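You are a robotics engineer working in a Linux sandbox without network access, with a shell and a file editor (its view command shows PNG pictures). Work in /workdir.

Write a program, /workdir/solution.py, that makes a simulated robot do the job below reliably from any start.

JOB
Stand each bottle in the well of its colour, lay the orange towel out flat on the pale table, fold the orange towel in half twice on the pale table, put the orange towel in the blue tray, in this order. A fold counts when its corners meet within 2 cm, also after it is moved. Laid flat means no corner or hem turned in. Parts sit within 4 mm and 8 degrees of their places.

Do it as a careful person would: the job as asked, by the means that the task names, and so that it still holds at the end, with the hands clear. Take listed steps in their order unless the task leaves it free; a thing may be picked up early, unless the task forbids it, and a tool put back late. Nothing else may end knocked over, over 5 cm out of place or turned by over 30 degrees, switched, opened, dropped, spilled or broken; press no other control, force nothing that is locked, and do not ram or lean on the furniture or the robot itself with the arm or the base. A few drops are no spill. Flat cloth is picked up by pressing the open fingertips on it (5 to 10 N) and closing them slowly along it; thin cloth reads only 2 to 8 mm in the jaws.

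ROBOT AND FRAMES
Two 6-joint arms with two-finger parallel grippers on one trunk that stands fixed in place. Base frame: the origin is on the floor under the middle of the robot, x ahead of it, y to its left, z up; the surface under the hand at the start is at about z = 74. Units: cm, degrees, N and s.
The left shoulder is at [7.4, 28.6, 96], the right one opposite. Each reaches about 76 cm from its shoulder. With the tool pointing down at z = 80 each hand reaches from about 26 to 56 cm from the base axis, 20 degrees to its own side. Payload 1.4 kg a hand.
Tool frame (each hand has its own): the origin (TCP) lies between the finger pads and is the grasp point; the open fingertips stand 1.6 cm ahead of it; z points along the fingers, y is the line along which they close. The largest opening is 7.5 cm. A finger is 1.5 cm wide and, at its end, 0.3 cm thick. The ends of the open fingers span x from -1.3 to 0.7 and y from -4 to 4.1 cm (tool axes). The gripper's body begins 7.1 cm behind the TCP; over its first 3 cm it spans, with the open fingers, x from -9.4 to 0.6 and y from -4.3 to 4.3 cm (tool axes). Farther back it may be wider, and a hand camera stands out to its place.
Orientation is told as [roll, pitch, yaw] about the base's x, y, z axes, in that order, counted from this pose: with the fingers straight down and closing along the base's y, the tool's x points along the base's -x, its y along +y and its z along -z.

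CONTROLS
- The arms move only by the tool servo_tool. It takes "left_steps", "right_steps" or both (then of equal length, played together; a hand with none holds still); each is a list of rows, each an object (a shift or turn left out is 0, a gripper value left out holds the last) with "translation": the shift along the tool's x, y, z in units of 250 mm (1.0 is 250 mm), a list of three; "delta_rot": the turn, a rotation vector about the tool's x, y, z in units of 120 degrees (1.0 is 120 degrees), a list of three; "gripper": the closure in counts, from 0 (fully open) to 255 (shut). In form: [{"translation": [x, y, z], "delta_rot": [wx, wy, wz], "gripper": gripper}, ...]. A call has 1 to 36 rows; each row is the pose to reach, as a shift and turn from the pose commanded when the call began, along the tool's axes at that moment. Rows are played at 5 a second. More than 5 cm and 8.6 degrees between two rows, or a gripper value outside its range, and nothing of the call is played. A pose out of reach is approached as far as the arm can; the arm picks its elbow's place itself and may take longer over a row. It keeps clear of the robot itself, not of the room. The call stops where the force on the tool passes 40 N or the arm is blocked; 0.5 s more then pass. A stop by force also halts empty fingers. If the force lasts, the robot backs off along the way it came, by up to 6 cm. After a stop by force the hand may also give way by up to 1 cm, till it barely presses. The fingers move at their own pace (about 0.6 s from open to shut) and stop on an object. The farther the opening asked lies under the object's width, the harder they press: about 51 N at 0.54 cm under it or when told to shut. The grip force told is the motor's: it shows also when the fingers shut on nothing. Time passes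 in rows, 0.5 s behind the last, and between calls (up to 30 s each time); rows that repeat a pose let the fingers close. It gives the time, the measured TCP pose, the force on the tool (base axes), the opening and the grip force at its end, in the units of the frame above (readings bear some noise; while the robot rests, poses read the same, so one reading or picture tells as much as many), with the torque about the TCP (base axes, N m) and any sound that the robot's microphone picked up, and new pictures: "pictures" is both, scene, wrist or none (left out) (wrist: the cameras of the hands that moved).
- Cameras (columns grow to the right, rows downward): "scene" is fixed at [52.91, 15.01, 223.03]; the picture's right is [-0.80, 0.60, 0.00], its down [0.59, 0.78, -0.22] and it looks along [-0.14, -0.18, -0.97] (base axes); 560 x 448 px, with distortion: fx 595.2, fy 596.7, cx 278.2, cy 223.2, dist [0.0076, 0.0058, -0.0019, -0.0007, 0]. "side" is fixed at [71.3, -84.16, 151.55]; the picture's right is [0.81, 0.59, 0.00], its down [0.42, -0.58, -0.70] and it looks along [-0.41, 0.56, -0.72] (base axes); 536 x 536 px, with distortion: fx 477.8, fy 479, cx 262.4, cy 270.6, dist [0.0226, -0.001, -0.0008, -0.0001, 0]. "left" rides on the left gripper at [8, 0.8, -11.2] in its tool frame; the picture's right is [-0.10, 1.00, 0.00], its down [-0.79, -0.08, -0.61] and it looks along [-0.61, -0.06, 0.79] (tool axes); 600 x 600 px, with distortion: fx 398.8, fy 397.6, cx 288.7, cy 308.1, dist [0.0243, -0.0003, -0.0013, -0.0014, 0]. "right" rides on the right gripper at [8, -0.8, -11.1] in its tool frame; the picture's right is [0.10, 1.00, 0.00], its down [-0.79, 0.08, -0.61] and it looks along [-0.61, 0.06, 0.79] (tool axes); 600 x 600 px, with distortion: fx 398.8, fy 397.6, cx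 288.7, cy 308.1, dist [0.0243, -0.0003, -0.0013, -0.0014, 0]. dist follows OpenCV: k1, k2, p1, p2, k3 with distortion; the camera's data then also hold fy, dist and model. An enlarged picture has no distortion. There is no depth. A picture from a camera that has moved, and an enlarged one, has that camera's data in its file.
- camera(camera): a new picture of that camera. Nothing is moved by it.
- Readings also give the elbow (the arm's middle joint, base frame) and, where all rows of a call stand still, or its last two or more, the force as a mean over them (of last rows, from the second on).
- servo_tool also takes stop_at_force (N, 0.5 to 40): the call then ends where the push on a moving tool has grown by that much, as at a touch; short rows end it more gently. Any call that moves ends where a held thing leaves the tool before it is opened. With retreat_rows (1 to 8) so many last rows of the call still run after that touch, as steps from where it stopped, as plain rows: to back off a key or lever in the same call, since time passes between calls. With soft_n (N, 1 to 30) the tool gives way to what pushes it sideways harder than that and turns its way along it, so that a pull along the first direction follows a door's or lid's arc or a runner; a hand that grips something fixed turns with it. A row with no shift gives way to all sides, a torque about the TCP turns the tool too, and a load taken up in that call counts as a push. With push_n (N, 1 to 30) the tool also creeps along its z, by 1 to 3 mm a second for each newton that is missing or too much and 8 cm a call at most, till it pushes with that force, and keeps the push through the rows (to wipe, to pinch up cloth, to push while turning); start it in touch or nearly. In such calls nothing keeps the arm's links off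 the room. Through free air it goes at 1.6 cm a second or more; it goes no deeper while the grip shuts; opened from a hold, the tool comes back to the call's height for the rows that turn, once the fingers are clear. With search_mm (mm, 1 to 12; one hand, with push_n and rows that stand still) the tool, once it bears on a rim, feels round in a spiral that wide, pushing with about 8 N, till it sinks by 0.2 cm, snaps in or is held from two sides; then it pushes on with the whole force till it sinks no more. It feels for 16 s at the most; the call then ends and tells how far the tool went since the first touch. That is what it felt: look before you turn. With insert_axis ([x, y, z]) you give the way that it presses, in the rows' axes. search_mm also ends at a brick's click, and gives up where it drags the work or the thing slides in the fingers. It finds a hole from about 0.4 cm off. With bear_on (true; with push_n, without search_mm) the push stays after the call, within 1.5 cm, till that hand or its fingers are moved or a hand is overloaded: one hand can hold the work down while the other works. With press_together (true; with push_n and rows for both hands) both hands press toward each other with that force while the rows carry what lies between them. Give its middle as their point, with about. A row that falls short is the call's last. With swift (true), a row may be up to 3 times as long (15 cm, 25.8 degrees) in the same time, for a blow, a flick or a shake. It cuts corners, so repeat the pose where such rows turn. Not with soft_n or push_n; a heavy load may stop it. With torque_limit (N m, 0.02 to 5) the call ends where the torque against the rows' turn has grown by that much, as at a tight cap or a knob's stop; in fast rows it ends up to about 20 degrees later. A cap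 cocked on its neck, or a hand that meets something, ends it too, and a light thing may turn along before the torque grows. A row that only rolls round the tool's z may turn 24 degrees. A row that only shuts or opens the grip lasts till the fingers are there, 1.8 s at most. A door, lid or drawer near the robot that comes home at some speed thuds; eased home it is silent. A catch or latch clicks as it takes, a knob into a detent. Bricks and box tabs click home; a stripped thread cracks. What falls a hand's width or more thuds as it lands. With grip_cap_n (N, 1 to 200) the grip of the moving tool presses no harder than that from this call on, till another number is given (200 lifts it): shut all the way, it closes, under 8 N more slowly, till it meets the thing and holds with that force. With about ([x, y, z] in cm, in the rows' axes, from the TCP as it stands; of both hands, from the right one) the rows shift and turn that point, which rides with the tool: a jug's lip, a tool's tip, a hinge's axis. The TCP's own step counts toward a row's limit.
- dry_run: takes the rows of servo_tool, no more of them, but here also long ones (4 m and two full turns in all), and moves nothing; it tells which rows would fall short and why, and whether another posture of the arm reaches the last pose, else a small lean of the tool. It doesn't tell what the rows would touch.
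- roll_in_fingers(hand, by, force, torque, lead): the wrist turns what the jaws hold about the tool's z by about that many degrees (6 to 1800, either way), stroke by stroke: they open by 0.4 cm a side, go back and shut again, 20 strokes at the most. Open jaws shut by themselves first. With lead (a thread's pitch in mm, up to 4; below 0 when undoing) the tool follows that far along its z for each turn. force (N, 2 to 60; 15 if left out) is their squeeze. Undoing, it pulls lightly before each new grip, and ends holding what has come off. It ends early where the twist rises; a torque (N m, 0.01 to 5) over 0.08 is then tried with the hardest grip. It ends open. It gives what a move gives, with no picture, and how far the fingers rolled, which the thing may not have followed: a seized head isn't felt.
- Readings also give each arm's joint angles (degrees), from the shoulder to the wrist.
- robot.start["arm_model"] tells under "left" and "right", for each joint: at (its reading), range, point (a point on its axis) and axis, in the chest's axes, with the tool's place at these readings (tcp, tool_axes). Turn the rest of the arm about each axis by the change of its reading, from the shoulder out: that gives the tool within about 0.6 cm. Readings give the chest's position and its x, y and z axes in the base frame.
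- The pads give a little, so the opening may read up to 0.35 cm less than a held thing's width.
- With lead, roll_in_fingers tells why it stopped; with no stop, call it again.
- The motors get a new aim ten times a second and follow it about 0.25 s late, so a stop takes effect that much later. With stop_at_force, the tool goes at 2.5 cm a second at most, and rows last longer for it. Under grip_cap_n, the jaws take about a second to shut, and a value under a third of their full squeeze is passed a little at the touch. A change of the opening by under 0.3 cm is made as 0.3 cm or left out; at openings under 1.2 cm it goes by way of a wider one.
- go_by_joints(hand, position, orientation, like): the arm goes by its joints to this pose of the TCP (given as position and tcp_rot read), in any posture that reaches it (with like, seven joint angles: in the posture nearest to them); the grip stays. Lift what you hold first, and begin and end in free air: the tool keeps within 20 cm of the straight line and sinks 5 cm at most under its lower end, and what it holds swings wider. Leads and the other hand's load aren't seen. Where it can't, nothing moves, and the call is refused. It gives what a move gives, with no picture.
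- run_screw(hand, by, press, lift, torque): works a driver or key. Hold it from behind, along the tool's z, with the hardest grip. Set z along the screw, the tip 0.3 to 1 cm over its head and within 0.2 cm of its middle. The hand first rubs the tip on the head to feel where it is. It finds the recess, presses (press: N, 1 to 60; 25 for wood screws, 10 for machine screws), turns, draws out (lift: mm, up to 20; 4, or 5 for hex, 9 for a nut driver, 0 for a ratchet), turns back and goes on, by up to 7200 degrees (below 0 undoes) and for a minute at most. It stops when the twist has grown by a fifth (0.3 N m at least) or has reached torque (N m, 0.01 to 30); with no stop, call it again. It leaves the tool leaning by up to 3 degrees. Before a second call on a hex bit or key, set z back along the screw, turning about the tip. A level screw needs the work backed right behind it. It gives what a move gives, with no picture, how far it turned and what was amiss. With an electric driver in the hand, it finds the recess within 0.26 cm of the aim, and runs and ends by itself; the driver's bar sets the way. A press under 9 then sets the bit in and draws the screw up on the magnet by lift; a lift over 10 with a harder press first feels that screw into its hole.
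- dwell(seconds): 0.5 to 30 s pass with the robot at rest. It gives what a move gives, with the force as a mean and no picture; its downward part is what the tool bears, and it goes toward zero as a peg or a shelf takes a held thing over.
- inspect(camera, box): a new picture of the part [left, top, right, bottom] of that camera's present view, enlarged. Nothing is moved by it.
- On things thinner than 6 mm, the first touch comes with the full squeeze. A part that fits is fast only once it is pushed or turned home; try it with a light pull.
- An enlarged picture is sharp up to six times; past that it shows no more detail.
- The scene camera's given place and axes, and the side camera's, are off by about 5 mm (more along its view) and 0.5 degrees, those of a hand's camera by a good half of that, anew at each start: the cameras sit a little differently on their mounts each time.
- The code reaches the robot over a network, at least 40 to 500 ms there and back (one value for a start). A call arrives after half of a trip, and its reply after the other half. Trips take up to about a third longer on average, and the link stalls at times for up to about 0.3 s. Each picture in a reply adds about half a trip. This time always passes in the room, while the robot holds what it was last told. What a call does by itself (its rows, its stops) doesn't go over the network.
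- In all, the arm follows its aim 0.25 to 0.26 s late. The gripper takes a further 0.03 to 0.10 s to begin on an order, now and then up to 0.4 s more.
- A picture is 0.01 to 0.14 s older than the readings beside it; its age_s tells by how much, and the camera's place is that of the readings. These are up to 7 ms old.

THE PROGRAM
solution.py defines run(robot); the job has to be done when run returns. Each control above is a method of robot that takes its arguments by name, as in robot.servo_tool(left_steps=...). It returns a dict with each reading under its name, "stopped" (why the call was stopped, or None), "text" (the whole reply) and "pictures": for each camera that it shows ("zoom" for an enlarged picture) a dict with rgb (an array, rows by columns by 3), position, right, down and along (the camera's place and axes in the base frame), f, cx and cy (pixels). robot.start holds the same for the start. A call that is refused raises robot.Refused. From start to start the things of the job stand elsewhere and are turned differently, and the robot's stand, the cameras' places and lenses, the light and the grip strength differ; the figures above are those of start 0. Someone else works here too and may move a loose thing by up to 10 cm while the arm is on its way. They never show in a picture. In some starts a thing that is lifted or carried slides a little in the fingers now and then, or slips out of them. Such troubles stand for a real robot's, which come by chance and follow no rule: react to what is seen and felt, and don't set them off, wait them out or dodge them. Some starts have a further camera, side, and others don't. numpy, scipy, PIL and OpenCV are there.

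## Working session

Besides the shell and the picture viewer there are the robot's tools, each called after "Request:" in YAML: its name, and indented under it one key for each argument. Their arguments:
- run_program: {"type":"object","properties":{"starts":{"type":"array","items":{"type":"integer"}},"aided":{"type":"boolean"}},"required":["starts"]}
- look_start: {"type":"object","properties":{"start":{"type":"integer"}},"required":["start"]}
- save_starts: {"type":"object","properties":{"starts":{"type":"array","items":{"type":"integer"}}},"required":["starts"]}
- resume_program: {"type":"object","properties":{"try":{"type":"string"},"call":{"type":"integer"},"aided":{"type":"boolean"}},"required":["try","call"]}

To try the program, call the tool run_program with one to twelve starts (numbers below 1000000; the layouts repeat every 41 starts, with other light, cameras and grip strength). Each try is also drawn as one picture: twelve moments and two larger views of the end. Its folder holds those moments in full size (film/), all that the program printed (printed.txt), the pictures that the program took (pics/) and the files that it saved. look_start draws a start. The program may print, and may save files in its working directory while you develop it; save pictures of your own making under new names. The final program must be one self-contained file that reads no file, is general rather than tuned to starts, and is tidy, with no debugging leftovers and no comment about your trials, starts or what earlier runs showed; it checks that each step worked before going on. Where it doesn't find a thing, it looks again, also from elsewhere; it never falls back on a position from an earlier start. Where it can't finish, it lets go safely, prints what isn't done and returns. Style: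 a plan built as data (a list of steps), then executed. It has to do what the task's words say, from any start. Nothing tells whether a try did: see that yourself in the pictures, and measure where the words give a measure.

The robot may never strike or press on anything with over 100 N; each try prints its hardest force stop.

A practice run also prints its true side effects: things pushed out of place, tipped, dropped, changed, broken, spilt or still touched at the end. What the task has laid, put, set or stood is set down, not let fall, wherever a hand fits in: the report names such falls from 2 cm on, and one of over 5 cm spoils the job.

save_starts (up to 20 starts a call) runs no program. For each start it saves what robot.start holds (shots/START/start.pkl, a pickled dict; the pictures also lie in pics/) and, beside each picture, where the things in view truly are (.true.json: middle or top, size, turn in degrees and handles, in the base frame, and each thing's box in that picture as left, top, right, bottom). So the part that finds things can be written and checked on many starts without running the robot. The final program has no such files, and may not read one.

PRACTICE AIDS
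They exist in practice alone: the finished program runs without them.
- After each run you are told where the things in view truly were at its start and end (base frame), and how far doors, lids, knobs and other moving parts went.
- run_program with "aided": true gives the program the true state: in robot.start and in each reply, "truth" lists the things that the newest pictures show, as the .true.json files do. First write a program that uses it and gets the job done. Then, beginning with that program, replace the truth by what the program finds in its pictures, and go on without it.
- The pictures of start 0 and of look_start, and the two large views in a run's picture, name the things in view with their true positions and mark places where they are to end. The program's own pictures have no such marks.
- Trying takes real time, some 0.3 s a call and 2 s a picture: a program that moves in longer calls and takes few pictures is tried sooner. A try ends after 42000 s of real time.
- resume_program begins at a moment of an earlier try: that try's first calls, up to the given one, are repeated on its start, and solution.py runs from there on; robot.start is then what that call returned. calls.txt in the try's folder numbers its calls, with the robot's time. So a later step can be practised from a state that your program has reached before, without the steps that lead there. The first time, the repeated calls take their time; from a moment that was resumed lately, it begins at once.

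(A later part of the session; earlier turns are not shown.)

View /workdir/viz/a.jpg

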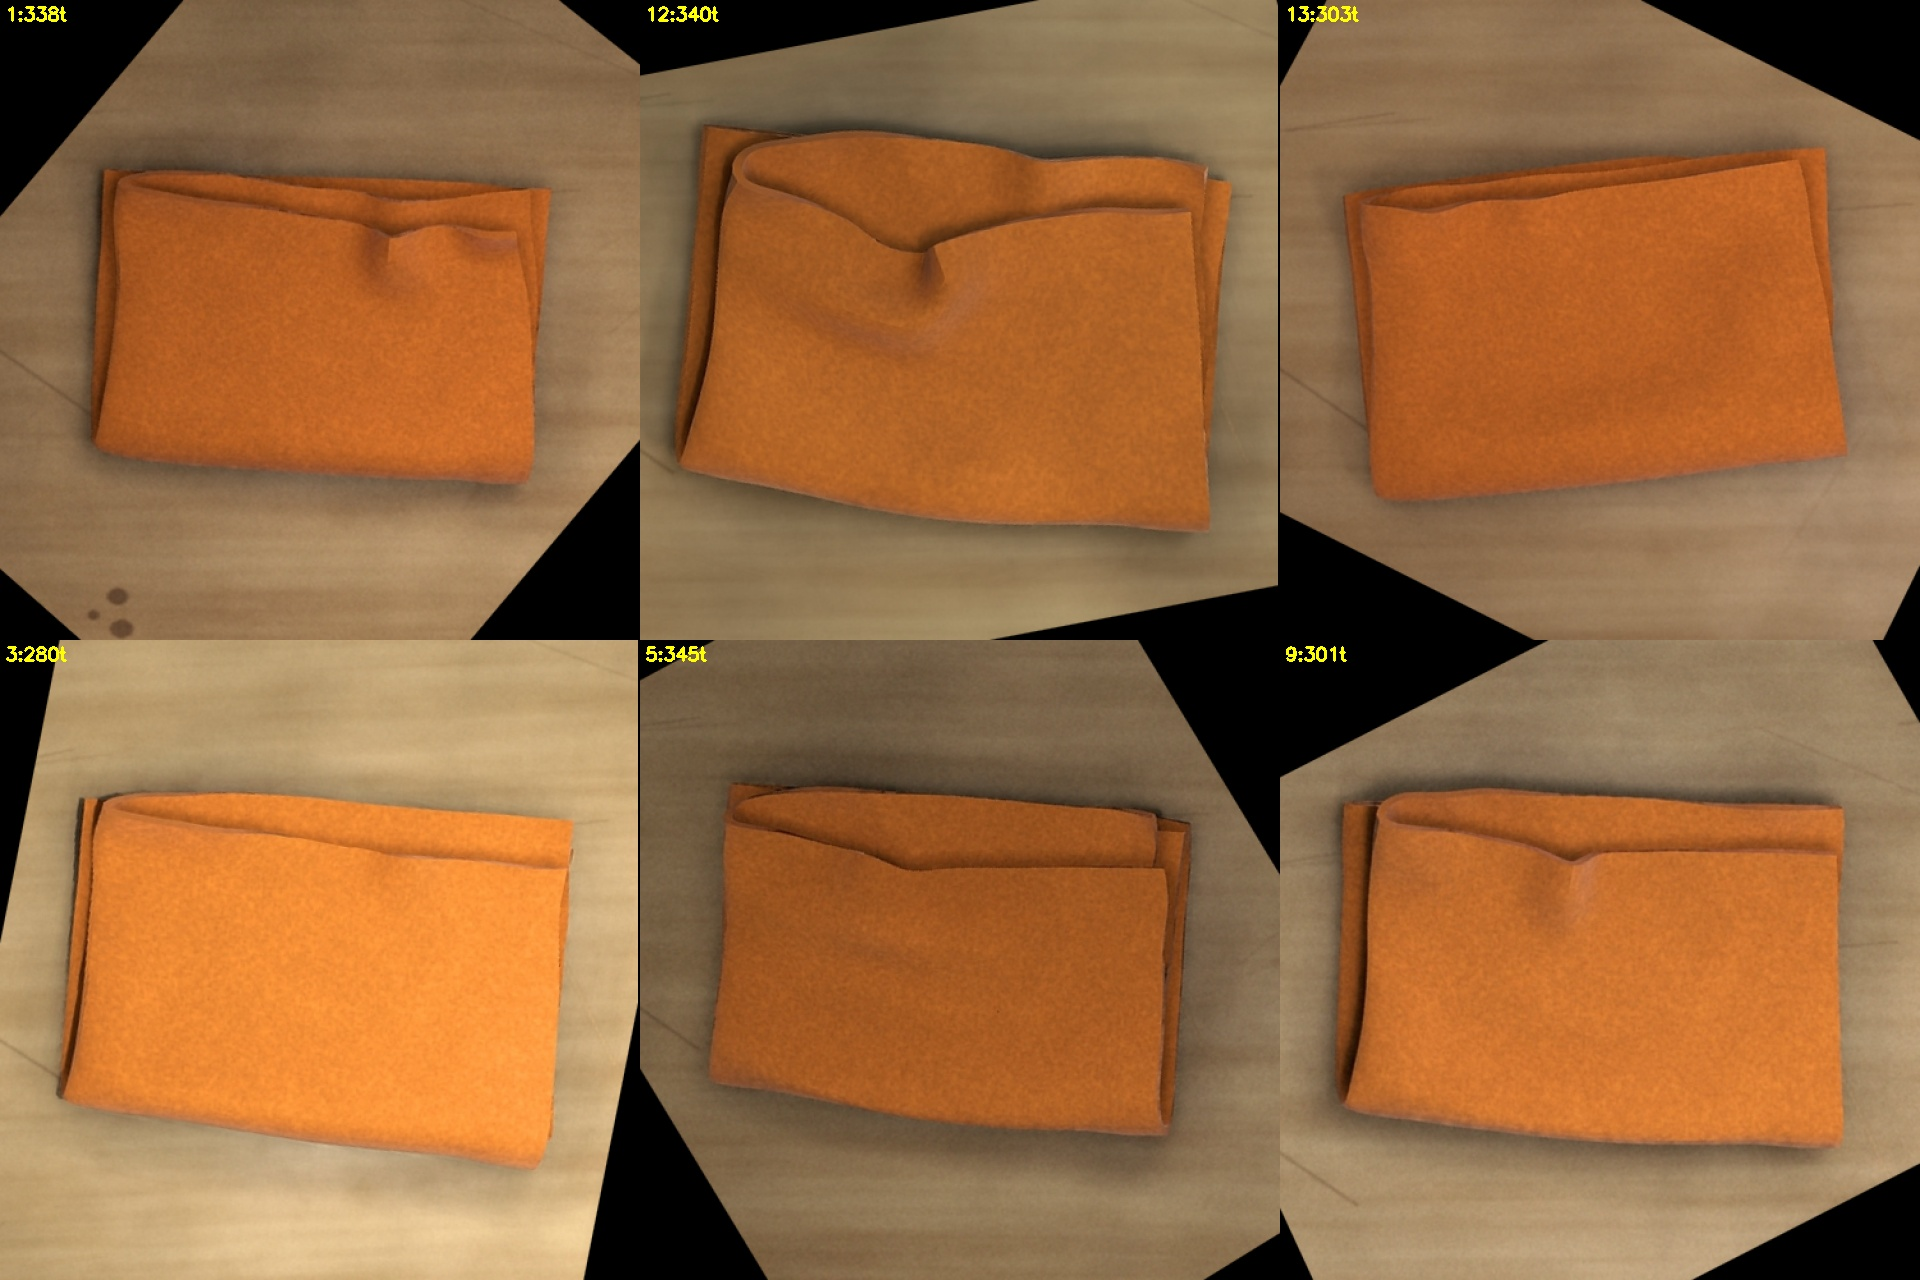

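```bash
cd /workdir; cat > dev/ds.py <<'EOF'
#!/usr/bin/env python3
# ds.py RUNNO...: dataset of scene views of the folded towel with true corners by layer -> dev/ds/RUN_n.pkl
import sys,re,os,glob,pickle,numpy as np
os.makedirs('/workdir/dev/ds',exist_ok=True)
def true(l): return np.array(re.search(r'TRUE \[(.*?)\]',l)[1].split(),float).reshape(4,3)
for d in sorted(sum((glob.glob(f'/workdir/runs/{r}*') for r in sys.argv[1:]),[])):
    if not os.path.exists(d+'/log.txt') or not os.path.exists(d+'/views.pkl'): continue
    L=open(d+'/log.txt').read().split('\n');order=None;last=None;step='';want={};glance=None
    for i,l in enumerate(L):
        if 'STEP' in l: step=re.sub(r'^\[.*?\] STEP ','',l)
        if 'STEP lay' in l: order=None
        if '] layers' in l and 'again' not in step and 'fold' in step and last is not None:
            c=last;near=np.argsort(c[:,0])[:2];far=np.argsort(c[:,0])[2:];near=near[np.argsort(-c[near,1])];far=far[np.argsort(-c[far,1])]
            order=[far[0],near[0],near[1],far[1]]
        if '] far edge' in l: glance=int(l[1:].split()[0])
        if 'TRUE' in l:
            last=true(l)
            if 'TOWEL area' in L[i-1]:
                kind='flat' if order is None else 'put' if 'put' in step else 'fold2' if 'again' in step else 'turn' if 'turn' in step else 'fold1'
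                want[int(l[1:].split()[0])]=dict(kind=kind,corners=last[order or [0,1,2,3]],glance=glance);glance=None
    V={}
    with open(d+'/views.pkl','rb') as f:
        while True:
            try: v=pickle.load(f)
            except Exception: break
            if v['name']=='scene': V[v['n']]=v
    prev=None
    for n,w in want.items():
        if n in V:
            name='%s_%d'%(os.path.basename(d).replace('_start','s'),n)
            pickle.dump(dict(w,view=V[n],glance=V.get(w['glance']),prev=prev,name=name),open(f'/workdir/dev/ds/{w["kind"]}_{name}.pkl','wb'));prev=f'{w["kind"]}_{name}'
EOF
python3 dev/ds.py 06 07; ls dev/ds | cut -d_ -f1,2 | sed 's/s[0-9]*$//' | sort | uniq -c | awk '{printf "%s:%s ", $2, $1}'; df -h /workdir | tail -1
```

```text
flat_060:99 flat_061:58 flat_062:8 flat_063:67 flat_066:95 flat_067:97 flat_068:99 flat_069:101 flat_070:163 flat_071:78 flat_072:183 flat_073:2 flat_074:2 flat_075:119 fold1_072:6 fold1_075:12 fold2_072:5 fold2_075:11 put_072:5 put_075:13 turn_072:5 turn_075:12 /dev/vda        252G  8.0G   74G  10% /
```

```bash
cd /workdir; cat > dev/d0.py <<'EOF'
import sys,glob,os;sys.path.insert(0,'/workdir/dev');os.chdir('/tmp')
from common import *
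import sol
from sol import *
def mkview(d):
    v=View(cv2.imdecode(d['jpg'],1),d['K'],Pose(*d['pose']));v.balance=d['balance'];v.tools={h:Pose(*p) for h,p in d['tools'].items()};v.truth=d['truth'];return v
def data(pat):
    out=[]
    for f in sorted(sum((glob.glob(f'/workdir/dev/ds/{p}*.pkl') for p in pat.split(',')),[])):
        d=pickle.load(open(f,'rb'));d['v']=mkview(d['view']);d['key']=os.path.basename(f)[:-4];out.append(d)
    return out
def hid(v): return lambda pts: np.any([hidden_by(h,p,v.pose.p,pts) for h,p in v.tools.items()],axis=0)
LAY=dict(flat=1,fold1=2,turn=2,fold2=4,put=4)
EOF
cat > dev/d1.py <<'EOF'
from d0 import *
I=[];N=[]
for d in data(sys.argv[1]):
    v=d['v'];n=LAY[d['kind']];o=find_towel(v,hid(v),n*LAYER);s=fit_sheet(o)
    g=Grid.around(s.pose.p,19 if n==2 else 15,0.07)
    im=v.from_above(v.rgb,g,74+n*LAYER)[::-1,::-1]
    L=np.log(blurred(im[...,:2].sum(-1,dtype=float),1.2)+10)
    G=np.hypot(*np.gradient(L));G=G-cv2.medianBlur((G*2500).clip(0,255).astype(np.uint8),15)/2500
    e=(255-(G*8000).clip(0,255)).astype(np.uint8)
    I+=[im,np.dstack([e]*3)];N+=[d['name'],'']
    print(d['name'],v.pose.p,'px',norm(s.pose.p-v.pose.p)/v.K[0,0],'slant',((s.pose.p-v.pose.p)/150)[:2])
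a,b=int(sys.argv[2]),int(sys.argv[3])
montage(I[2*a:2*b],6,'/workdir/viz/a.jpg',N[2*a:2*b],330)
EOF
python3 dev/build.py all >/dev/null; python3 dev/d1.py fold1 0 18
```

```text
072s10_387 [ 74.88 -22.64 189.98] px 0.07396037841348961 slant [-0.19  0.1 ]
072s11_240 [ 43.57  11.39 196.45] px 0.09384520115411578 slant [ 0.01 -0.16]
072s13_426 [ 40.55 -18.7  195.38] px 0.08229670498923224 slant [0.04 0.03]
072s3_470 [ 49.91  -3.12 198.48] px 0.08491850802083135 slant [-0.02 -0.07]
072s6_240 [ 70.37  14.79 192.53] px 0.09047725051866977 slant [-0.16 -0.14]
072s6_294 [ 70.37  14.79 192.53] px 0.06546113982776672 slant [-0.17 -0.4 ]
075s10_243 [ 74.86 -22.53 189.92] px 0.07343981737774544 slant [-0.2   0.09]
075s11_190 [ 43.53  11.48 196.52] px 0.09056692209027689 slant [ 0.02 -0.15]
075s12_313 [ 64.81  -0.78 189.52] px 0.08343784492208685 slant [-0.13 -0.11]
075s13_276 [ 40.52 -18.74 195.4 ] px 0.08768028527086437 slant [0.03 0.05]
075s1_311 [ 53.32   0.34 227.89] px 0.09676186326008615 slant [-0.06 -0.1 ]
075s3_252 [ 49.97  -3.24 198.42] px 0.08377334912876853 slant [-0.04 -0.09]
075s4_254 [ 25.84 -24.26 200.64] px 0.09097183821791491 slant [0.13 0.1 ]
075s5_318 [ 51.   -47.24 222.07] px 0.09420441340947266 slant [-0.04  0.19]
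075s6_294 [ 70.31  14.87 192.5 ] px 0.08837135003831152 slant [-0.17 -0.17]
075s6_480 [ 70.31  14.87 192.5 ] px 0.08465971625096434 slant [-0.17 -0.16]
075s7_379 [ 71.91 -25.02 187.92] px 0.07692806478242352 slant [-0.17  0.15]
075s9_274 [ 76.24  -0.52 222.12] px 0.08937687626937867 slant [-0.21 -0.13]
```

View /workdir/viz/a.jpg

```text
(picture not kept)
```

```bash
cd /workdir; cat > dev/d2.py <<'EOF'
from d0 import *
np.set_printoptions(precision=1,suppress=True,linewidth=220,floatmode='fixed',sign=' ')
def traced(mask, grid):
    contours = cv2.findContours(mask.astype(np.uint8), cv2.RETR_EXTERNAL, cv2.CHAIN_APPROX_NONE)[0]
    points = smoothed(grid.point(max(contours, key=cv2.contourArea)[:, 0, ::-1]), 2)
    along = np.r_[0, np.cumsum(norm(np.diff(points, axis=0)))]
    return np.stack([np.interp(np.arange(0, along[-1], 0.25), along, v) for v in points.T], -1)
K=float(os.environ.get('K',2.6))
def seams(view, grid, z, cloth):
    shade = np.log(view.from_above(view.rgb[..., :2].sum(-1, dtype=np.float32), grid, z) + 10)
    offsets, steps = Grid.around([0, 0], 1.24, 0.08).points(0) + [0.04, 0.04, 0], []
    for facing in range(0, 180, 12):
        across, along, _ = np.moveaxis(offsets @ turn("z", facing), -1, 0)
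        kernel = across * np.exp(-(across / 0.14) ** 2 - (along / 0.7) ** 2)
        broad = across * np.exp(-(across / 0.4) ** 2 - (along / 0.7) ** 2)
        kernel = kernel / np.sum(kernel * across) - broad / np.sum(broad * across)
        steps.append(abs(cv2.filter2D(shade, -1, kernel)))
    steps = np.max(steps, axis=0)
    return steps / np.median(steps[cloth])
def find_top(view, outline, height):
    grid = Grid(outline.points.min(0) - 2, outline.points.max(0) + 2, 0.08)
    cloth = mask_from_above(view, coloured(view, "orange"), grid, TABLE_Z + height)
    s = seams(view, grid, TABLE_Z + height, cloth)
    smooth = morph(cloth & (s < K), cv2.MORPH_CLOSE, 0)
    top = patches(morph(smooth, cv2.MORPH_ERODE, 3))[0]
    top = morph(top, cv2.MORPH_DILATE, 7)
    return Outline(traced(top, grid), None), s, grid
if __name__=='__main__':
  I=[];N=[]
  for d in data(sys.argv[1])[int(sys.argv[2]):int(sys.argv[3])]:
    v=d['v'];n=LAY[d['kind']];o=find_towel(v,hid(v),n*LAYER);s=fit_sheet(o)
    t,S,g=find_top(v,o,n*LAYER);ts=fit_sheet(t)
    im=v.from_above(v.rgb,g,74+n*LAYER)
    e=np.dstack([(255-((S-1)*70).clip(0,255)).astype(np.uint8)]*3)
    cv2.polylines(im,[np.round(g.pixel(t.points)).astype(np.int32)],True,(0,255,255),1)
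    for c in ts.corners: cv2.circle(im,tuple(int(x) for x in g.pixel(c)),5,(255,0,255),1)
    I+=[im[::-1,::-1],e[::-1,::-1]];N+=[d['name'],'']
  montage(I,6,'/workdir/viz/a.jpg',N,330)
EOF
python3 dev/d2.py fold2,put 0 18
```

```text
(no output)
```

View /workdir/viz/a.jpg

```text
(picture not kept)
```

```bash
cd /workdir; python3 dev/f12.py 072 | cut -c1-250; cat dev/w.sh; sed -n 1,60p dev/w.py
```

```text
072_start1  {'bite': 2.0, 'high': 12, 'aside': -0.5, 'pinch1': (4.6, 6.7, 3.0)}
072_start10  {'bite': 2.0, 'high': 12, 'aside': -0.5, 'pinch1': (3.6, 5.8, 3.0)}
    [387 764s]  fold the  L [ 0.0  1.6  2.4] R [ 1.3  2.2  0.7] wid 29.2 28.6 sides [ 29.6  20.9  30.8  22.4] rag 1.62  | layers [0.55 0.32] [[ 3.19 -2.33  0.26] [3.02 4.01 0.28]] | far edge [56.58 -9.49 74.  ] [-12.85   0.33   0.  ] 0.14
    [396 789s]  turn the  L [ 0.1  1.6  2.3] R [ 1.5  2.0  0.7] wid 29.5 29.1 sides [ 20.4  30.5  22.1  30.1] rag 1.71 
    [415 825s]  fold the  [ 0.3  1.9  1.0] [ 1.6  1.2  1.2] [-0.5  0.8  2.7]  12 1.9 34 2.1 23 1.5 14 0.9 |2.0 1.4 sides [ 21.6  14.7  23.1  13.9] rag 1.15  | layers [0.78 0.7] [[ 4.52 -2.99  0.66] [4.27 3.03 0.84]] | far edge [55.99 -7.53 74.  ] [0.
    [431 858s]  put the t [-0.1  3.7  0.5] [ 1.4  3.0  0.8] [-0.9  1.4  2.6]  12 3.7 34 2.8 23 1.7 14 1.7 |3.3 2.4 sides [ 14.1  20.4  15.9  22.5] rag 1.44 
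072_start11  {'bite': 2.0, 'high': 12, 'aside': -0.5, 'pinch1': (4.6, 6.7, 3.0)}
    [240 444s]  fold the  L [ 0.1  1.8  1.7] R [ 1.6  2.3  1.4] wid 29.2 28.8 sides [ 29.8  20.6  30.9  21.9] rag 1.8  | layers [0.41 0.41] [[ 4.04 -2.35 -0.05] [4.29 4.22 0.41]] | far edge [ 56.7  -13.93  74.  ] [-12.71   0.59   0.  ] -0.43
    [249 467s]  turn the  L [ 0.2  1.7  1.7] R [ 1.7  2.0  1.4] wid 29.1 28.9 sides [ 20.1  30.8  22.6  29.6] rag 1.78 
    [268 499s]  fold the  [ 0.3  1.8  0.4] [ 0.1  2.4  0.9] [-1.4  1.6  1.8]  12 1.8 34 1.7 23 0.6 14 2.1 |2.4 1.7 sides [ 22.1  15.4  21.9  13.6] rag 1.05  | layers [0.75 0.67] [[ 4.02 -3.28  0.53] [2.86 4.27 1.62]] | far edge [ 54.75 -13.07  74.  ]
    [286 535s]  put the t [-0.7  3.7  0.1] [-0.4  4.2  0.6] [-1.3  2.9  1.5]  12 3.7 34 1.6 23 0.6 14 3.2 |4.2 0.9 sides [ 14.6  20.9  16.2  21.9] rag 0.91 
072_start12  {'bite': 2.0, 'high': 12, 'aside': -0.5, 'pinch1': (3.6, 5.8, 3.0)}
072_start13  {'bite': 2.0, 'high': 12, 'aside': -0.5, 'pinch1': (3.6, 5.8, 3.0)}
    [426 795s]  fold the  L [-0.7  1.3  1.2] R [ 1.6  1.6  1.0] wid 29.0 28.8 sides [ 29.4  22.8  28.7  21.3] rag 1.53  | layers [0.39 0.42] [[ 3.19 -3.26  0.84] [2.83 3.42 0.48]] | far edge [ 57.54 -16.77  74.  ] [-12.25  -1.77   0.  ] -1.87
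    [435 819s]  turn the  L [-0.8  1.2  1.1] R [ 1.4  1.6  1.0] wid 29.2 28.9 sides [ 22.5  28.6  21.1  29.3] rag 1.6 
    [453 852s]  fold the  [-0.9  1.2 -0.1] [-0.9  1.6  0.8] [-2.1  0.6  1.8]  12 1.5 34 1.5 23 0.4 14 2.2 |1.9 1.3 sides [ 22.0  15.3  21.3  14.1] rag 1.01  | layers [0.93 0.78] [[ 4.39 -2.53  0.91] [3.99 4.12 0.71]] | far edge [ 55.83 -11.27  74.  ]
    [471 884s]  put the t [-0.7  1.2  0.1] [-0.4  1.6  1.0] [-0.6 -1.3  1.9]  12 1.4 34 2.8 23 0.4 14 1.4 |1.6 2.5 sides [ 13.6  20.9  15.2  22.1] rag 0.79 
072_start2  {'bite': 2.0, 'high': 12, 'aside': -0.5, 'pinch1': (4.6, 6.7, 3.0)}
072_start3  {'bite': 2.0, 'high': 12, 'aside': -0.5, 'pinch1': (4.6, 6.7, 3.0)}
    [470 941s]  fold the  L [-0.2  1.1  2.3] R [ 1.1  2.5  0.8] wid 29.7 28.3 sides [ 29.6  21.3  30.5  21.9] rag 1.11  | layers [0.42 0.59] [[ 4.49 -3.43  0.49] [3.91 3.05 0.18]] | far edge [ 57.4  -16.43  74.  ] [-12.7    0.75   0.  ] 0.54
    [479 966s]  turn the  L [-0.1  1.1  2.1] R [ 0.7  2.0  0.8] wid 29.5 28.5 sides [ 21.3  30.3  21.9  29.4] rag 0.91 
    [497 1000s] fold the  [ 0.2  1.2  0.9] [ 0.4  0.2  1.2] [ 0.1 -0.3  2.8]  12 1.2 34 0.6 23 1.0 14 0.3 |0.4 1.5 sides [ 22.2  14.9  22.2  13.1] rag 0.86  | layers [0.88 0.61] [[ 4.66 -4.1   0.96] [4.03 3.92 0.32]] | far edge [ 56.24 -14.79  74.  ]
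    [513 1033s] put the t [-0.5  2.7  0.9] [-0.3  0.1  1.1] [-0.6 -1.8  2.7]  12 2.7 34 1.9 23 2.6 14 1.9 |0.4 4.5 sides [ 13.8  21.1  16.6  21.5] rag 1.1 
072_start4  {'bite': 2.0, 'high': 12, 'aside': -0.5, 'pinch1': (4.6, 6.7, 3.0)}
072_start5  {'bite': 2.0, 'high': 12, 'aside': -0.5, 'pinch1': (4.6, 6.7, 3.0)}
072_start6  {'bite': 2.0, 'high': 12, 'aside': -0.5, 'pinch1': (3.6, 5.8, 3.0)}
    [240 406s]  fold the  L [-0.2  1.6  1.4] R [ 1.3  2.5  1.0] wid 29.5 28.6 sides [ 30.0  21.4  31.1  21.6] rag 1.35  | layers [0.36 0.4] [[ 3.15 -2.11  0.53] [3.53 3.73 0.8 ]] | far edge [57.76 -6.95 74.  ] [-12.48   0.47   0.  ] 0.17
    [249 429s]  turn the  L [-0.2  1.7  1.3] R [ 1.3  2.3  0.8] wid 29.5 28.9 sides [ 20.6  30.8  22.6  29.6] rag 1.45 
    [268 461s]  fold the  [-0.1  2.1  0.3] [-0.1  0.1  1.4] [-1.7  0.1  2.2]  12 2.1 34 1.6 23 2.0 14 1.7 |0.1 2.5 sides [ 22.6  15.8  22.4  13.9] rag 0.48  | layers [0.72 0.58] [[ 4.16 -2.66  0.8 ] [4.19 3.54 1.25]] | far edge [56.12 -7.27 74.  ] [-
    [284 491s]  put the t [-1.2  3.6  0.0] [-0.1  0.3  1.3] [-0.9  0.1  2.3]  12 3.8 34 0.8 23 3.5 14 0.9 |0.3 3.5 sides [ 13.3  20.9  17.6  21.4] rag 1.16 
    [294 508s]  make room [-1.2  3.6  0.0] [-0.1  0.3  1.3] [-0.8  0.2  2.3]  12 3.8 34 0.7 23 3.5 14 0.9 |0.3 3.4 sides [ 13.3  21.3  18.1  21.7] rag 1.24 
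072_start7  {'bite': 2.0, 'high': 12, 'aside': -0.5, 'pinch1': (3.6, 5.8, 3.0)}
072_start9  {'bite': 2.0, 'high': 12, 'aside': -0.5, 'pinch1': (3.6, 5.8, 3.0)}
#!/bin/bash
export OMP_NUM_THREADS=1 OPENBLAS_NUM_THREADS=1; cd /workdir
(python3 dev/w1.py $(seq 0 14) > /tmp/a.txt 2>&1 & python3 dev/w1.py $(seq 15 29) > /tmp/b.txt 2>&1; wait); cat /tmp/a.txt /tmp/b.txt | awk '/!!/{n++; if(n<=2)print; next}{if(n||$0!~/\[\]/)print;n=0}' | cut -c1-200sed: can't read dev/w.py: No such file or directory
```

```bash
cd /workdir; cat > dev/d2.py <<'EOF'
from d0 import *
np.set_printoptions(precision=1,suppress=True,linewidth=220,floatmode='fixed',sign=' ')
def traced(mask, grid):
    contours = cv2.findContours(mask.astype(np.uint8), cv2.RETR_EXTERNAL, cv2.CHAIN_APPROX_NONE)[0]
    points = smoothed(grid.point(max(contours, key=cv2.contourArea)[:, 0, ::-1]), 2)
    along = np.r_[0, np.cumsum(norm(np.diff(points, axis=0)))]
    return np.stack([np.interp(np.arange(0, along[-1], 0.25), along, v) for v in points.T], -1)
K=float(os.environ.get('K',2.4))
def sharp_edges(shade, step):
    offsets, rises = at_height(step * (np.indices((31, 31)).T - 15), 0), []
    for facing in range(0, 180, 12):
        across, along, _ = (offsets @ turn("z", facing)).T
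        kernels = (across * np.exp(-(across / width) ** 2 - (along / 0.7) ** 2) for width in (0.13, 0.45))
        fine, broad = (cv2.filter2D(shade, -1, kernel / np.sum(kernel * across)) for kernel in kernels)
        rises.append(np.minimum(abs(fine), (fine - broad) * np.sign(fine)))
    return np.max(rises, axis=0)
def find_top(view, outline, height):
    grid = Grid(outline.points.min(0) - 2, outline.points.max(0) + 2, 0.08)
    cloth = mask_from_above(view, coloured(view, "orange"), grid, TABLE_Z + height)
    shade = np.log(view.from_above(view.rgb[..., :2].sum(-1, dtype=np.float32), grid, TABLE_Z + height) + 10)
    s = sharp_edges(shade, grid.step); s/=np.median(s[cloth])
    top = patches(morph(cloth & (s < K), cv2.MORPH_ERODE, 3))[0]
    top = morph(top, cv2.MORPH_DILATE, 6) & cloth
    return Outline(traced(top, grid), None), s, grid
if __name__=='__main__':
  I=[];N=[]
  for d in data(sys.argv[1])[int(sys.argv[2]):int(sys.argv[3])]:
    v=d['v'];n=LAY[d['kind']];o=find_towel(v,hid(v),n*LAYER);s=fit_sheet(o)
    t,S,g=find_top(v,o,n*LAYER);ts=fit_sheet(t)
    im=v.from_above(v.rgb,g,74+n*LAYER)
    e=np.dstack([(255-((S-1)*70).clip(0,255)).astype(np.uint8)]*3)
    cv2.polylines(im,[np.round(g.pixel(t.points)).astype(np.int32)],True,(0,255,255),1)
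    for c in ts.corners: cv2.circle(im,tuple(int(x) for x in g.pixel(c)),5,(255,0,255),1)
    I+=[im[::-1,::-1],e[::-1,::-1]];N+=[d['name'],'']
  montage(I,6,'/workdir/viz/a.jpg',N,320)
EOF
cat > dev/d3.py <<'EOF'
from d2 import *
# true vs measured geometry in the frame (x: out from the crease, y: left)
def fold_frame(s,facing):
    k=np.argmax([heading(bearing(s.pose.R[:,0])+90*k)@facing for k in range(4)])
    return np.roll(s.corners,-k,0),frame(s.pose.p,bearing(s.pose.R[:,0])+90*k),k
for d in data(sys.argv[1]):
    v=d['v'];n=LAY[d['kind']];o=find_towel(v,hid(v),n*LAYER);s=fit_sheet(o)
    t=find_top(v,o,n*LAYER)[0];ts=fit_sheet(t);c=d['corners']
    if d['name']=='072s6_294' or d['kind']=='put' and d['prev'][:3]=='put': continue
    out=unit(at_height(c.mean(0)-s.pose.p,0))
    if n==4:
        D=heading(bearing(s.pose.R[:,0])+90*np.arange(4));a=D[(D@out).argmax()];out=np.cross(UP,a)
    C,F,k=fold_frame(s,out);T=local(F,np.roll(ts.corners,-k,0))[:,:2];C=local(F,C)[:,:2];P=local(F,o.points)[:,:2];c=local(F,c)[:,:2]
    def U(j,sy):
        q=P*[1,sy];q=q[norm(P-C[j])<3.2];return q.max(0)*[1,sy]
    UR,UL=U(2,-1),U(3,1)
    if n==2:
        print(d['key'][:16].ljust(16),'true L',c[1]-c[0],'R',c[2]-c[3],'| recess L',UL-T[3],'R',UR-T[2],'true',np.maximum(c[0],c[1])-c[1],np.maximum(c[2]*[1,-1],c[3]*[1,-1])*[1,-1]-c[2],
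          '| C',np.array([2*(T[3]-C[0])[0]-(c[1]-c[0])[0],2*(T[2]-C[1])[0]-(c[2]-c[3])[0]]),'w %.1f %.1f'%((UL-UR)[1],(T[3]-T[2])[1]),'true %.1f'%(c[1]-c[2])[1])
    else:
        m=(c*[1,-1]).max(0)*[1,-1];Tb=(T[2]-C[1])[0];Ub=(UR-C[1])[0]
        print(d['key'][:16].ljust(16),'true',*((c-c[3])*[1,-1])[:3],'| recess',(UR-T[2])*[1,-1],'true',(m-c[3])*[1,-1],'crease',UL-T[3],'| Tb %.1f Ub %.1f C1 %.1f C2 %.1f'%(Tb,Ub,2*Tb+(c[0]-c[3])[0],2*Tb+(c[1]+c[2]-2*c[3])[0]),'len %.1f %.1f'%((UL-UR)[1],(UL-T[2])[1]+(c[3]-c[0])[1]))
EOF
python3 dev/d3.py fold1,turn; python3 dev/d3.py fold2,put
```

```text
fold1_072s10_387 true L [ 0.1  1.6] R [ 1.4  2.2] | recess L [ 0.7  0.7] R [ 0.4 -2.4] true [ 0.0  0.0] [ 0.0 -2.2] | C [ 44.2  42.7] w 31.2 28.1 true 28.6
fold1_072s11_240 true L [ 0.2  1.8] R [ 1.7  2.2] | recess L [ 0.4  0.8] R [ 0.3 -2.2] true [ 0.0  0.0] [ 0.0 -2.2] | C [ 43.9  42.7] w 31.3 28.3 true 28.8
fold1_072s13_426 true L [-0.6  1.3] R [ 1.7  1.5] | recess L [ 1.3  0.5] R [ 0.2 -1.6] true [ 0.6  0.0] [ 0.0 -1.5] | C [ 42.5  43.7] w 30.8 28.7 true 28.8
fold1_072s3_470  true L [-0.2  1.1] R [ 1.3  2.4] | recess L [ 0.4  1.0] R [ 0.1 -2.7] true [ 0.2  0.0] [ 0.0 -2.4] | C [ 43.4  43.4] w 31.2 27.5 true 28.3
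fold1_072s6_240  true L [-0.2  1.6] R [ 1.3  2.5] | recess L [ 0.7  0.7] R [ 0.3 -3.0] true [ 0.2  0.0] [ 0.0 -2.5] | C [ 42.6  43.6] w 31.6 27.9 true 28.6
fold1_075s10_243 true L [-5.6  0.0] R [-5.8  1.0] | recess L [ 6.8 -0.4] R [ 6.6 -1.0] true [ 5.6  0.0] [ 5.8 -1.0] | C [ 35.5  37.4] w 29.8 29.2 true 28.7
fold1_075s11_190 true L [-5.1  0.8] R [-4.3  1.9] | recess L [ 5.8 -0.4] R [ 5.4 -2.7] true [ 5.1  0.0] [ 4.3 -1.9] | C [ 38.8  35.3] w 29.8 27.5 true 27.9
fold1_075s12_313 true L [-0.0  0.1] R [ 0.3  0.9] | recess L [ 0.4  0.6] R [ 0.3 -0.6] true [ 0.0  0.0] [ 0.0 -0.9] | C [ 44.2  43.6] w 29.7 28.5 true 28.7
fold1_075s13_276 true L [-0.4 -0.4] R [ 1.0  2.5] | recess L [ 0.9  0.7] R [ 0.2 -2.9] true [ 0.4  0.4] [ 0.0 -2.5] | C [ 43.7  43.6] w 30.1 26.5 true 26.7
fold1_075s1_311  true L [ 1.6 -0.0] R [ 0.5  2.1] | recess L [ 0.4  0.4] R [ 0.4 -2.6] true [ 0.0  0.0] [ 0.0 -2.1] | C [ 43.2  43.4] w 29.4 26.4 true 27.1
fold1_075s3_252  true L [ 1.1  0.3] R [ 0.0  1.7] | recess L [ 0.5  0.5] R [ 0.7 -1.2] true [ 0.0  0.0] [ 0.0 -1.7] | C [ 43.2  42.8] w 29.8 28.2 true 27.8
fold1_075s4_254  true L [-5.5  0.7] R [-6.4  1.0] | recess L [ 6.1  0.5] R [ 6.8 -1.5] true [ 5.5  0.0] [ 6.4 -1.0] | C [ 36.8  36.2] w 30.6 28.6 true 29.1
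fold1_075s5_318  true L [-0.1 -0.4] R [-0.8 -0.1] | recess L [ 0.8  0.8] R [ 1.4 -0.5] true [ 0.1  0.4] [ 0.8  0.0] | C [ 43.5  43.7] w 29.7 28.4 true 28.9
fold1_075s6_294  true L [-5.8 -0.2] R [-3.0  2.1] | recess L [ 6.7  0.0] R [ 4.0 -1.2] true [ 5.8  0.2] [ 3.0 -2.1] | C [ 36.5  37.6] w 29.8 28.6 true 27.1
fold1_075s6_480  true L [-5.5  0.8] R [-6.7  0.5] | recess L [ 6.4 -0.4] R [ 7.2 -1.0] true [ 5.5  0.0] [ 6.7 -0.5] | C [ 37.1  37.6] w 29.6 29.0 true 29.2
fold1_075s7_379  true L [ 0.4  1.0] R [-1.6  1.6] | recess L [ 6.1  1.0] R [ 7.8 -1.9] true [ 0.0  0.0] [ 1.6 -1.6] | C [ 28.5  27.5] w 31.1 28.2 true 28.8
fold1_075s9_274  true L [ 0.2 -0.6] R [ 0.2  0.3] | recess L [ 0.1  1.0] R [ 0.2 -0.5] true [ 0.0  0.6] [ 0.0 -0.3] | C [ 45.0  44.8] w 29.5 28.0 true 28.6
turn_072s10_396  true L [ 0.1  1.6] R [ 1.5  2.0] | recess L [ 0.8  0.7] R [ 0.3 -2.2] true [ 0.0  0.0] [ 0.0 -2.0] | C [ 43.3  41.9] w 31.6 28.6 true 29.1
turn_072s11_249  true L [ 0.3  1.7] R [ 1.8  1.9] | recess L [ 0.4  0.3] R [ 0.3 -2.2] true [ 0.0  0.0] [ 0.0 -1.9] | C [ 44.6  41.8] w 31.3 28.9 true 28.9
turn_072s13_435  true L [-0.7  1.3] R [ 1.5  1.5] | recess L [ 1.1  0.6] R [ 0.1 -1.6] true [ 0.7  0.0] [ 0.0 -1.5] | C [ 43.0  43.3] w 30.8 28.6 true 28.9
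turn_072s3_479   true L [-0.1  1.1] R [ 0.8  2.0] | recess L [ 0.7  0.3] R [ 0.1 -2.3] true [ 0.1  0.0] [ 0.0 -2.0] | C [ 42.7  43.3] w 30.9 28.3 true 28.5
turn_072s6_249   true L [-0.1  1.7] R [ 1.3  2.3] | recess L [ 0.4  0.7] R [ 0.2 -2.5] true [ 0.1  0.0] [ 0.0 -2.3] | C [ 44.8  42.4] w 31.5 28.3 true 28.8
turn_075s10_252  true L [-5.5 -0.1] R [-6.1  0.8] | recess L [ 6.5 -0.1] R [ 6.8 -0.9] true [ 5.5  0.1] [ 6.1 -0.8] | C [ 35.5  37.2] w 29.9 29.1 true 28.8
turn_075s11_199  true L [-5.0  0.6] R [-4.2  1.9] | recess L [ 5.7  0.0] R [ 5.2 -2.7] true [ 5.0  0.0] [ 4.2 -1.9] | C [ 38.0  34.9] w 30.2 27.5 true 27.9
turn_075s12_322  true L [-0.0  0.1] R [ 0.4  0.8] | recess L [ 0.3  0.4] R [ 0.1 -0.8] true [ 0.0  0.0] [ 0.0 -0.8] | C [ 44.5  43.9] w 29.7 28.5 true 28.8
turn_075s13_285  true L [-0.4 -0.3] R [ 1.2  2.3] | recess L [ 0.8  0.7] R [ 0.1 -2.5] true [ 0.4  0.3] [ 0.0 -2.3] | C [ 43.4  42.4] w 29.8 26.6 true 26.8
turn_075s1_320   true L [ 1.6  0.1] R [ 0.6  2.1] | recess L [ 0.2  0.4] R [ 0.2 -2.3] true [ 0.0  0.0] [ 0.0 -2.1] | C [ 43.8  43.5] w 29.6 26.9 true 27.5
turn_075s3_261   true L [ 1.0  0.2] R [-0.2  0.9] | recess L [ 0.1  0.1] R [ 0.3 -1.1] true [ 0.0  0.0] [ 0.2 -0.9] | C [ 43.9  44.0] w 29.8 28.6 true 28.8
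turn_075s4_263   true L [-5.5  0.6] R [-6.4  0.9] | recess L [ 6.4  0.2] R [ 6.9 -1.4] true [ 5.5  0.0] [ 6.4 -0.9] | C [ 36.6  36.1] w 30.5 28.9 true 29.2
turn_075s5_327   true L [ 0.0 -0.4] R [-0.8 -0.1] | recess L [ 0.8  1.2] R [ 1.3 -0.5] true [ 0.0  0.4] [ 0.8  0.0] | C [ 43.5  43.1] w 30.0 28.3 true 28.9
turn_075s6_303   true L [-5.9 -0.3] R [-3.3  1.9] | recess L [ 6.6 -0.0] R [ 4.2 -1.2] true [ 5.9  0.3] [ 3.3 -1.9] | C [ 36.5  36.1] w 30.0 28.8 true 27.5
turn_075s6_489   true L [-5.4  0.7] R [-6.6  0.4] | recess L [ 6.5  0.1] R [ 7.3 -0.8] true [ 5.4  0.0] [ 6.6 -0.4] | C [ 36.3  35.9] w 30.1 29.2 true 29.6
turn_075s7_388   true L [ 0.2  0.9] R [-1.9  0.9] | recess L [ 6.0  0.2] R [ 7.6 -1.3] true [ 0.0  0.0] [ 1.9 -0.9] | C [ 25.6  27.9] w 30.2 28.7 true 28.5
turn_075s9_283   true L [ 0.1 -0.5] R [ 0.2  0.3] | recess L [ 0.3  0.7] R [ 0.3 -0.5] true [ 0.0  0.5] [ 0.0 -0.3] | C [ 44.8  44.0] w 30.0 28.8 true 29.0
fold2_072s10_415 true [-0.8  0.5] [ 1.1  0.8] [ 0.4  2.1] | recess [ 1.8  2.3] true [ 1.1  2.1] crease [ 1.5  1.2] | Tb 13.9 Ub 15.7 C1 26.9 C2 29.2 len 23.5 21.7
fold2_072s11_268 true [-1.6  1.4] [ 0.2  1.7] [ 0.8  1.5] | recess [ 1.3  2.0] true [ 0.8  1.7] crease [ 1.2  1.1] | Tb 14.2 Ub 15.5 C1 26.7 C2 29.4 len 22.9 22.4
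fold2_072s13_453 true [-0.6  2.1] [ 0.6  1.2] [ 1.0  1.1] | recess [ 1.4  2.1] true [ 1.0  2.1] crease [ 1.8  0.3] | Tb 14.1 Ub 15.5 C1 27.6 C2 29.8 len 22.8 22.8
fold2_072s3_497  true [ 0.3 -0.1] [ 1.5  0.1] [ 0.5  0.3] | recess [ 1.6  0.3] true [ 1.5  0.3] crease [ 0.9  1.8] | Tb 13.7 Ub 15.2 C1 27.6 C2 29.3 len 22.9 22.5
fold2_072s6_268  true [-0.1  1.7] [ 2.0  1.6] [-0.0  1.6] | recess [ 2.8  1.6] true [ 2.0  1.7] crease [ 0.9  1.1] | Tb 13.2 Ub 16.0 C1 26.3 C2 28.3 len 22.8 22.9
fold2_075s10_270 true [ 0.4  1.0] [ 1.1 -5.1] [ -7.8 -10.3] | recess [ 1.5  1.2] true [ 1.1  1.0] crease [ 2.2  0.3] | Tb 12.8 Ub 14.3 C1 26.1 C2 19.0 len 22.0 21.8
fold2_075s11_217 true [ 1.6  0.6] [ 3.5 -6.3] [ 2.0 -6.2] | recess [ 2.0  0.7] true [ 3.5  0.6] crease [ 1.2  1.4] | Tb 11.8 Ub 13.8 C1 25.2 C2 29.1 len 22.7 22.7
fold2_075s12_340 true [ 1.1  1.9] [ 1.2  2.0] [ 1.8  0.5] | recess [ 2.2  1.9] true [ 1.8  2.0] crease [ 2.7  1.4] | Tb 13.0 Ub 15.2 C1 27.0 C2 28.9 len 22.5 22.5
fold2_075s13_303 true [-0.7  0.9] [-0.8  0.6] [ 0.5  1.5] | recess [ 0.9  1.2] true [ 0.5  1.5] crease [ 1.4  0.9] | Tb 13.6 Ub 14.5 C1 26.5 C2 26.9 len 23.0 22.7
fold2_075s1_338  true [ 2.1  0.7] [ 2.4  2.0] [ 2.3  0.8] | recess [ 2.9  1.7] true [ 2.4  2.0] crease [ 1.2  0.9] | Tb 11.8 Ub 14.7 C1 25.8 C2 28.4 len 22.9 21.9
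fold2_075s3_280  true [ 0.6 -0.5] [ 0.9  0.5] [ 2.2  0.4] | recess [ 2.6  0.5] true [ 2.2  0.5] crease [ 1.2  1.3] | Tb 13.2 Ub 15.9 C1 27.1 C2 29.7 len 22.7 21.8
fold2_075s4_281  true [ 0.8  0.8] [ 2.0 -5.0] [-10.1  -8.0] | recess [ 2.2  1.2] true [ 2.0  0.8] crease [ 0.5  0.9] | Tb 12.3 Ub 14.5 C1 25.4 C2 16.5 len 21.8 21.4
fold2_075s5_345  true [ 2.3  0.8] [ 1.9  0.8] [ 2.6 -0.7] | recess [ 3.2  1.1] true [ 2.6  0.8] crease [ 2.3  0.5] | Tb 11.8 Ub 14.9 C1 25.8 C2 28.0 len 22.7 22.4
fold2_075s6_321  true [-1.1  0.8] [ 5.4  0.8] [ 4.9  3.5] | recess [ 1.3  1.4] true [ 5.4  3.5] crease [ 0.6  0.6] | Tb 20.4 Ub 21.8 C1 39.8 C2 51.1 len 14.8 14.1
fold2_075s6_507  true [ 1.9  0.1] [ 3.4 -5.8] [ -4.8 -11.3] | recess [ 2.7  0.9] true [ 3.4  0.1] crease [ 1.4  1.1] | Tb 11.9 Ub 14.6 C1 25.7 C2 22.4 len 22.4 21.6
fold2_075s9_301  true [ 1.6  0.4] [ 1.3  0.6] [ 2.0  0.3] | recess [ 2.4  0.5] true [ 2.0  0.6] crease [ 1.8  1.8] | Tb 12.8 Ub 15.3 C1 27.2 C2 28.9 len 22.8 22.7
put_072s10_431   true [-1.4  0.9] [ 2.3  0.9] [ 1.5  2.4] | recess [ 2.6  2.9] true [ 2.3  2.4] crease [ 0.9  0.7] | Tb 14.0 Ub 16.6 C1 26.6 C2 31.8 len 23.0 21.0
put_072s11_286   true [-2.9  1.3] [ 0.7  0.6] [ 1.3  0.9] | recess [ 1.6  1.3] true [ 1.3  1.3] crease [ 0.7  0.4] | Tb 14.8 Ub 16.4 C1 26.6 C2 31.5 len 22.1 22.1
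put_072s13_471   true [ 1.3  0.6] [ 2.5 -0.1] [ 2.8  0.2] | recess [ 3.2  0.7] true [ 2.8  0.6] crease [ 1.3  0.3] | Tb 12.3 Ub 15.4 C1 25.8 C2 29.8 len 22.4 22.3
put_072s3_513    true [ 1.8  0.6] [ 4.5  0.1] [ 1.9  0.3] | recess [ 5.5  0.4] true [ 4.5  0.6] crease [ 1.6  0.9] | Tb 11.5 Ub 17.0 C1 24.8 C2 29.4 len 22.1 22.4
put_072s6_284    true [-0.1  0.9] [ 3.5 -0.3] [ 0.1  0.8] | recess [ 4.4  0.0] true [ 3.5  0.9] crease [ 1.3  0.1] | Tb 13.5 Ub 17.9 C1 26.8 C2 30.6 len 21.6 22.5
put_075s10_289   true [ 0.3  0.4] [ 1.5 -6.2] [ -7.8 -11.7] | recess [ 1.4  0.5] true [ 1.5  0.4] crease [ 2.7  0.2] | Tb 12.5 Ub 13.9 C1 25.3 C2 18.7 len 21.9 21.8
put_075s11_236   true [ 0.9 -0.4] [ 3.2 -7.6] [ 1.8 -7.4] | recess [ 0.9  0.4] true [ 3.2 -0.0] crease [ 1.8  0.9] | Tb 12.0 Ub 13.0 C1 25.0 C2 29.0 len 22.7 21.8
put_075s12_360   true [ 0.9  1.0] [ 0.7  1.0] [ 2.1 -0.5] | recess [ 2.5  1.2] true [ 2.1  1.0] crease [ 1.6  0.2] | Tb 13.3 Ub 15.8 C1 27.4 C2 29.3 len 23.3 23.1
put_075s13_322   true [-0.9  0.6] [-0.8 -0.8] [ 0.2  0.4] | recess [ 0.6  0.5] true [ 0.2  0.6] crease [ 1.3  0.4] | Tb 12.6 Ub 13.2 C1 24.3 C2 24.5 len 22.5 22.6
put_075s1_357    true [ 1.6 -1.0] [ 2.1 -0.1] [ 1.5 -0.0] | recess [ 1.9  4.1] true [ 2.1 -0.0] crease [ 1.3  1.4] | Tb 12.1 Ub 14.1 C1 25.9 C2 27.9 len 22.4 17.3
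put_075s3_299    true [ -1.5 -14.0] [ 1.5 -0.2] [ 2.7 -0.0] | recess [ 2.5  0.7] true [ 2.7 -0.0] crease [ 0.7  0.6] | Tb 8.1 Ub 10.6 C1 14.7 C2 20.4 len 22.0 7.3
put_075s4_298    true [ 1.6  0.4] [ 2.9 -6.7] [-10.3  -8.2] | recess [ 1.8  0.6] true [ 2.9  0.4] crease [ 2.3  0.3] | Tb 11.5 Ub 13.3 C1 24.7 C2 15.7 len 22.6 22.5
put_075s5_364    true [ 2.5 -1.3] [ 2.6 -1.3] [ 3.5 -2.1] | recess [ 3.8 -0.7] true [ 3.5 -0.0] crease [ 1.0  1.2] | Tb 11.5 Ub 15.3 C1 25.6 C2 29.2 len 21.9 21.4
put_075s6_526    true [ 2.1 -0.6] [ 3.7 -6.4] [ -5.4 -12.2] | recess [ 2.6  0.8] true [ 3.7 -0.0] crease [ 0.9  0.6] | Tb 11.6 Ub 14.2 C1 25.4 C2 21.6 len 22.3 21.0
put_075s9_317    true [ 2.2 -0.5] [ 1.6 -0.3] [ 2.4 -0.4] | recess [ 3.1  0.6] true [ 2.4 -0.0] crease [ 0.7  1.1] | Tb 12.1 Ub 15.2 C1 26.5 C2 28.3 len 23.0 21.8
```

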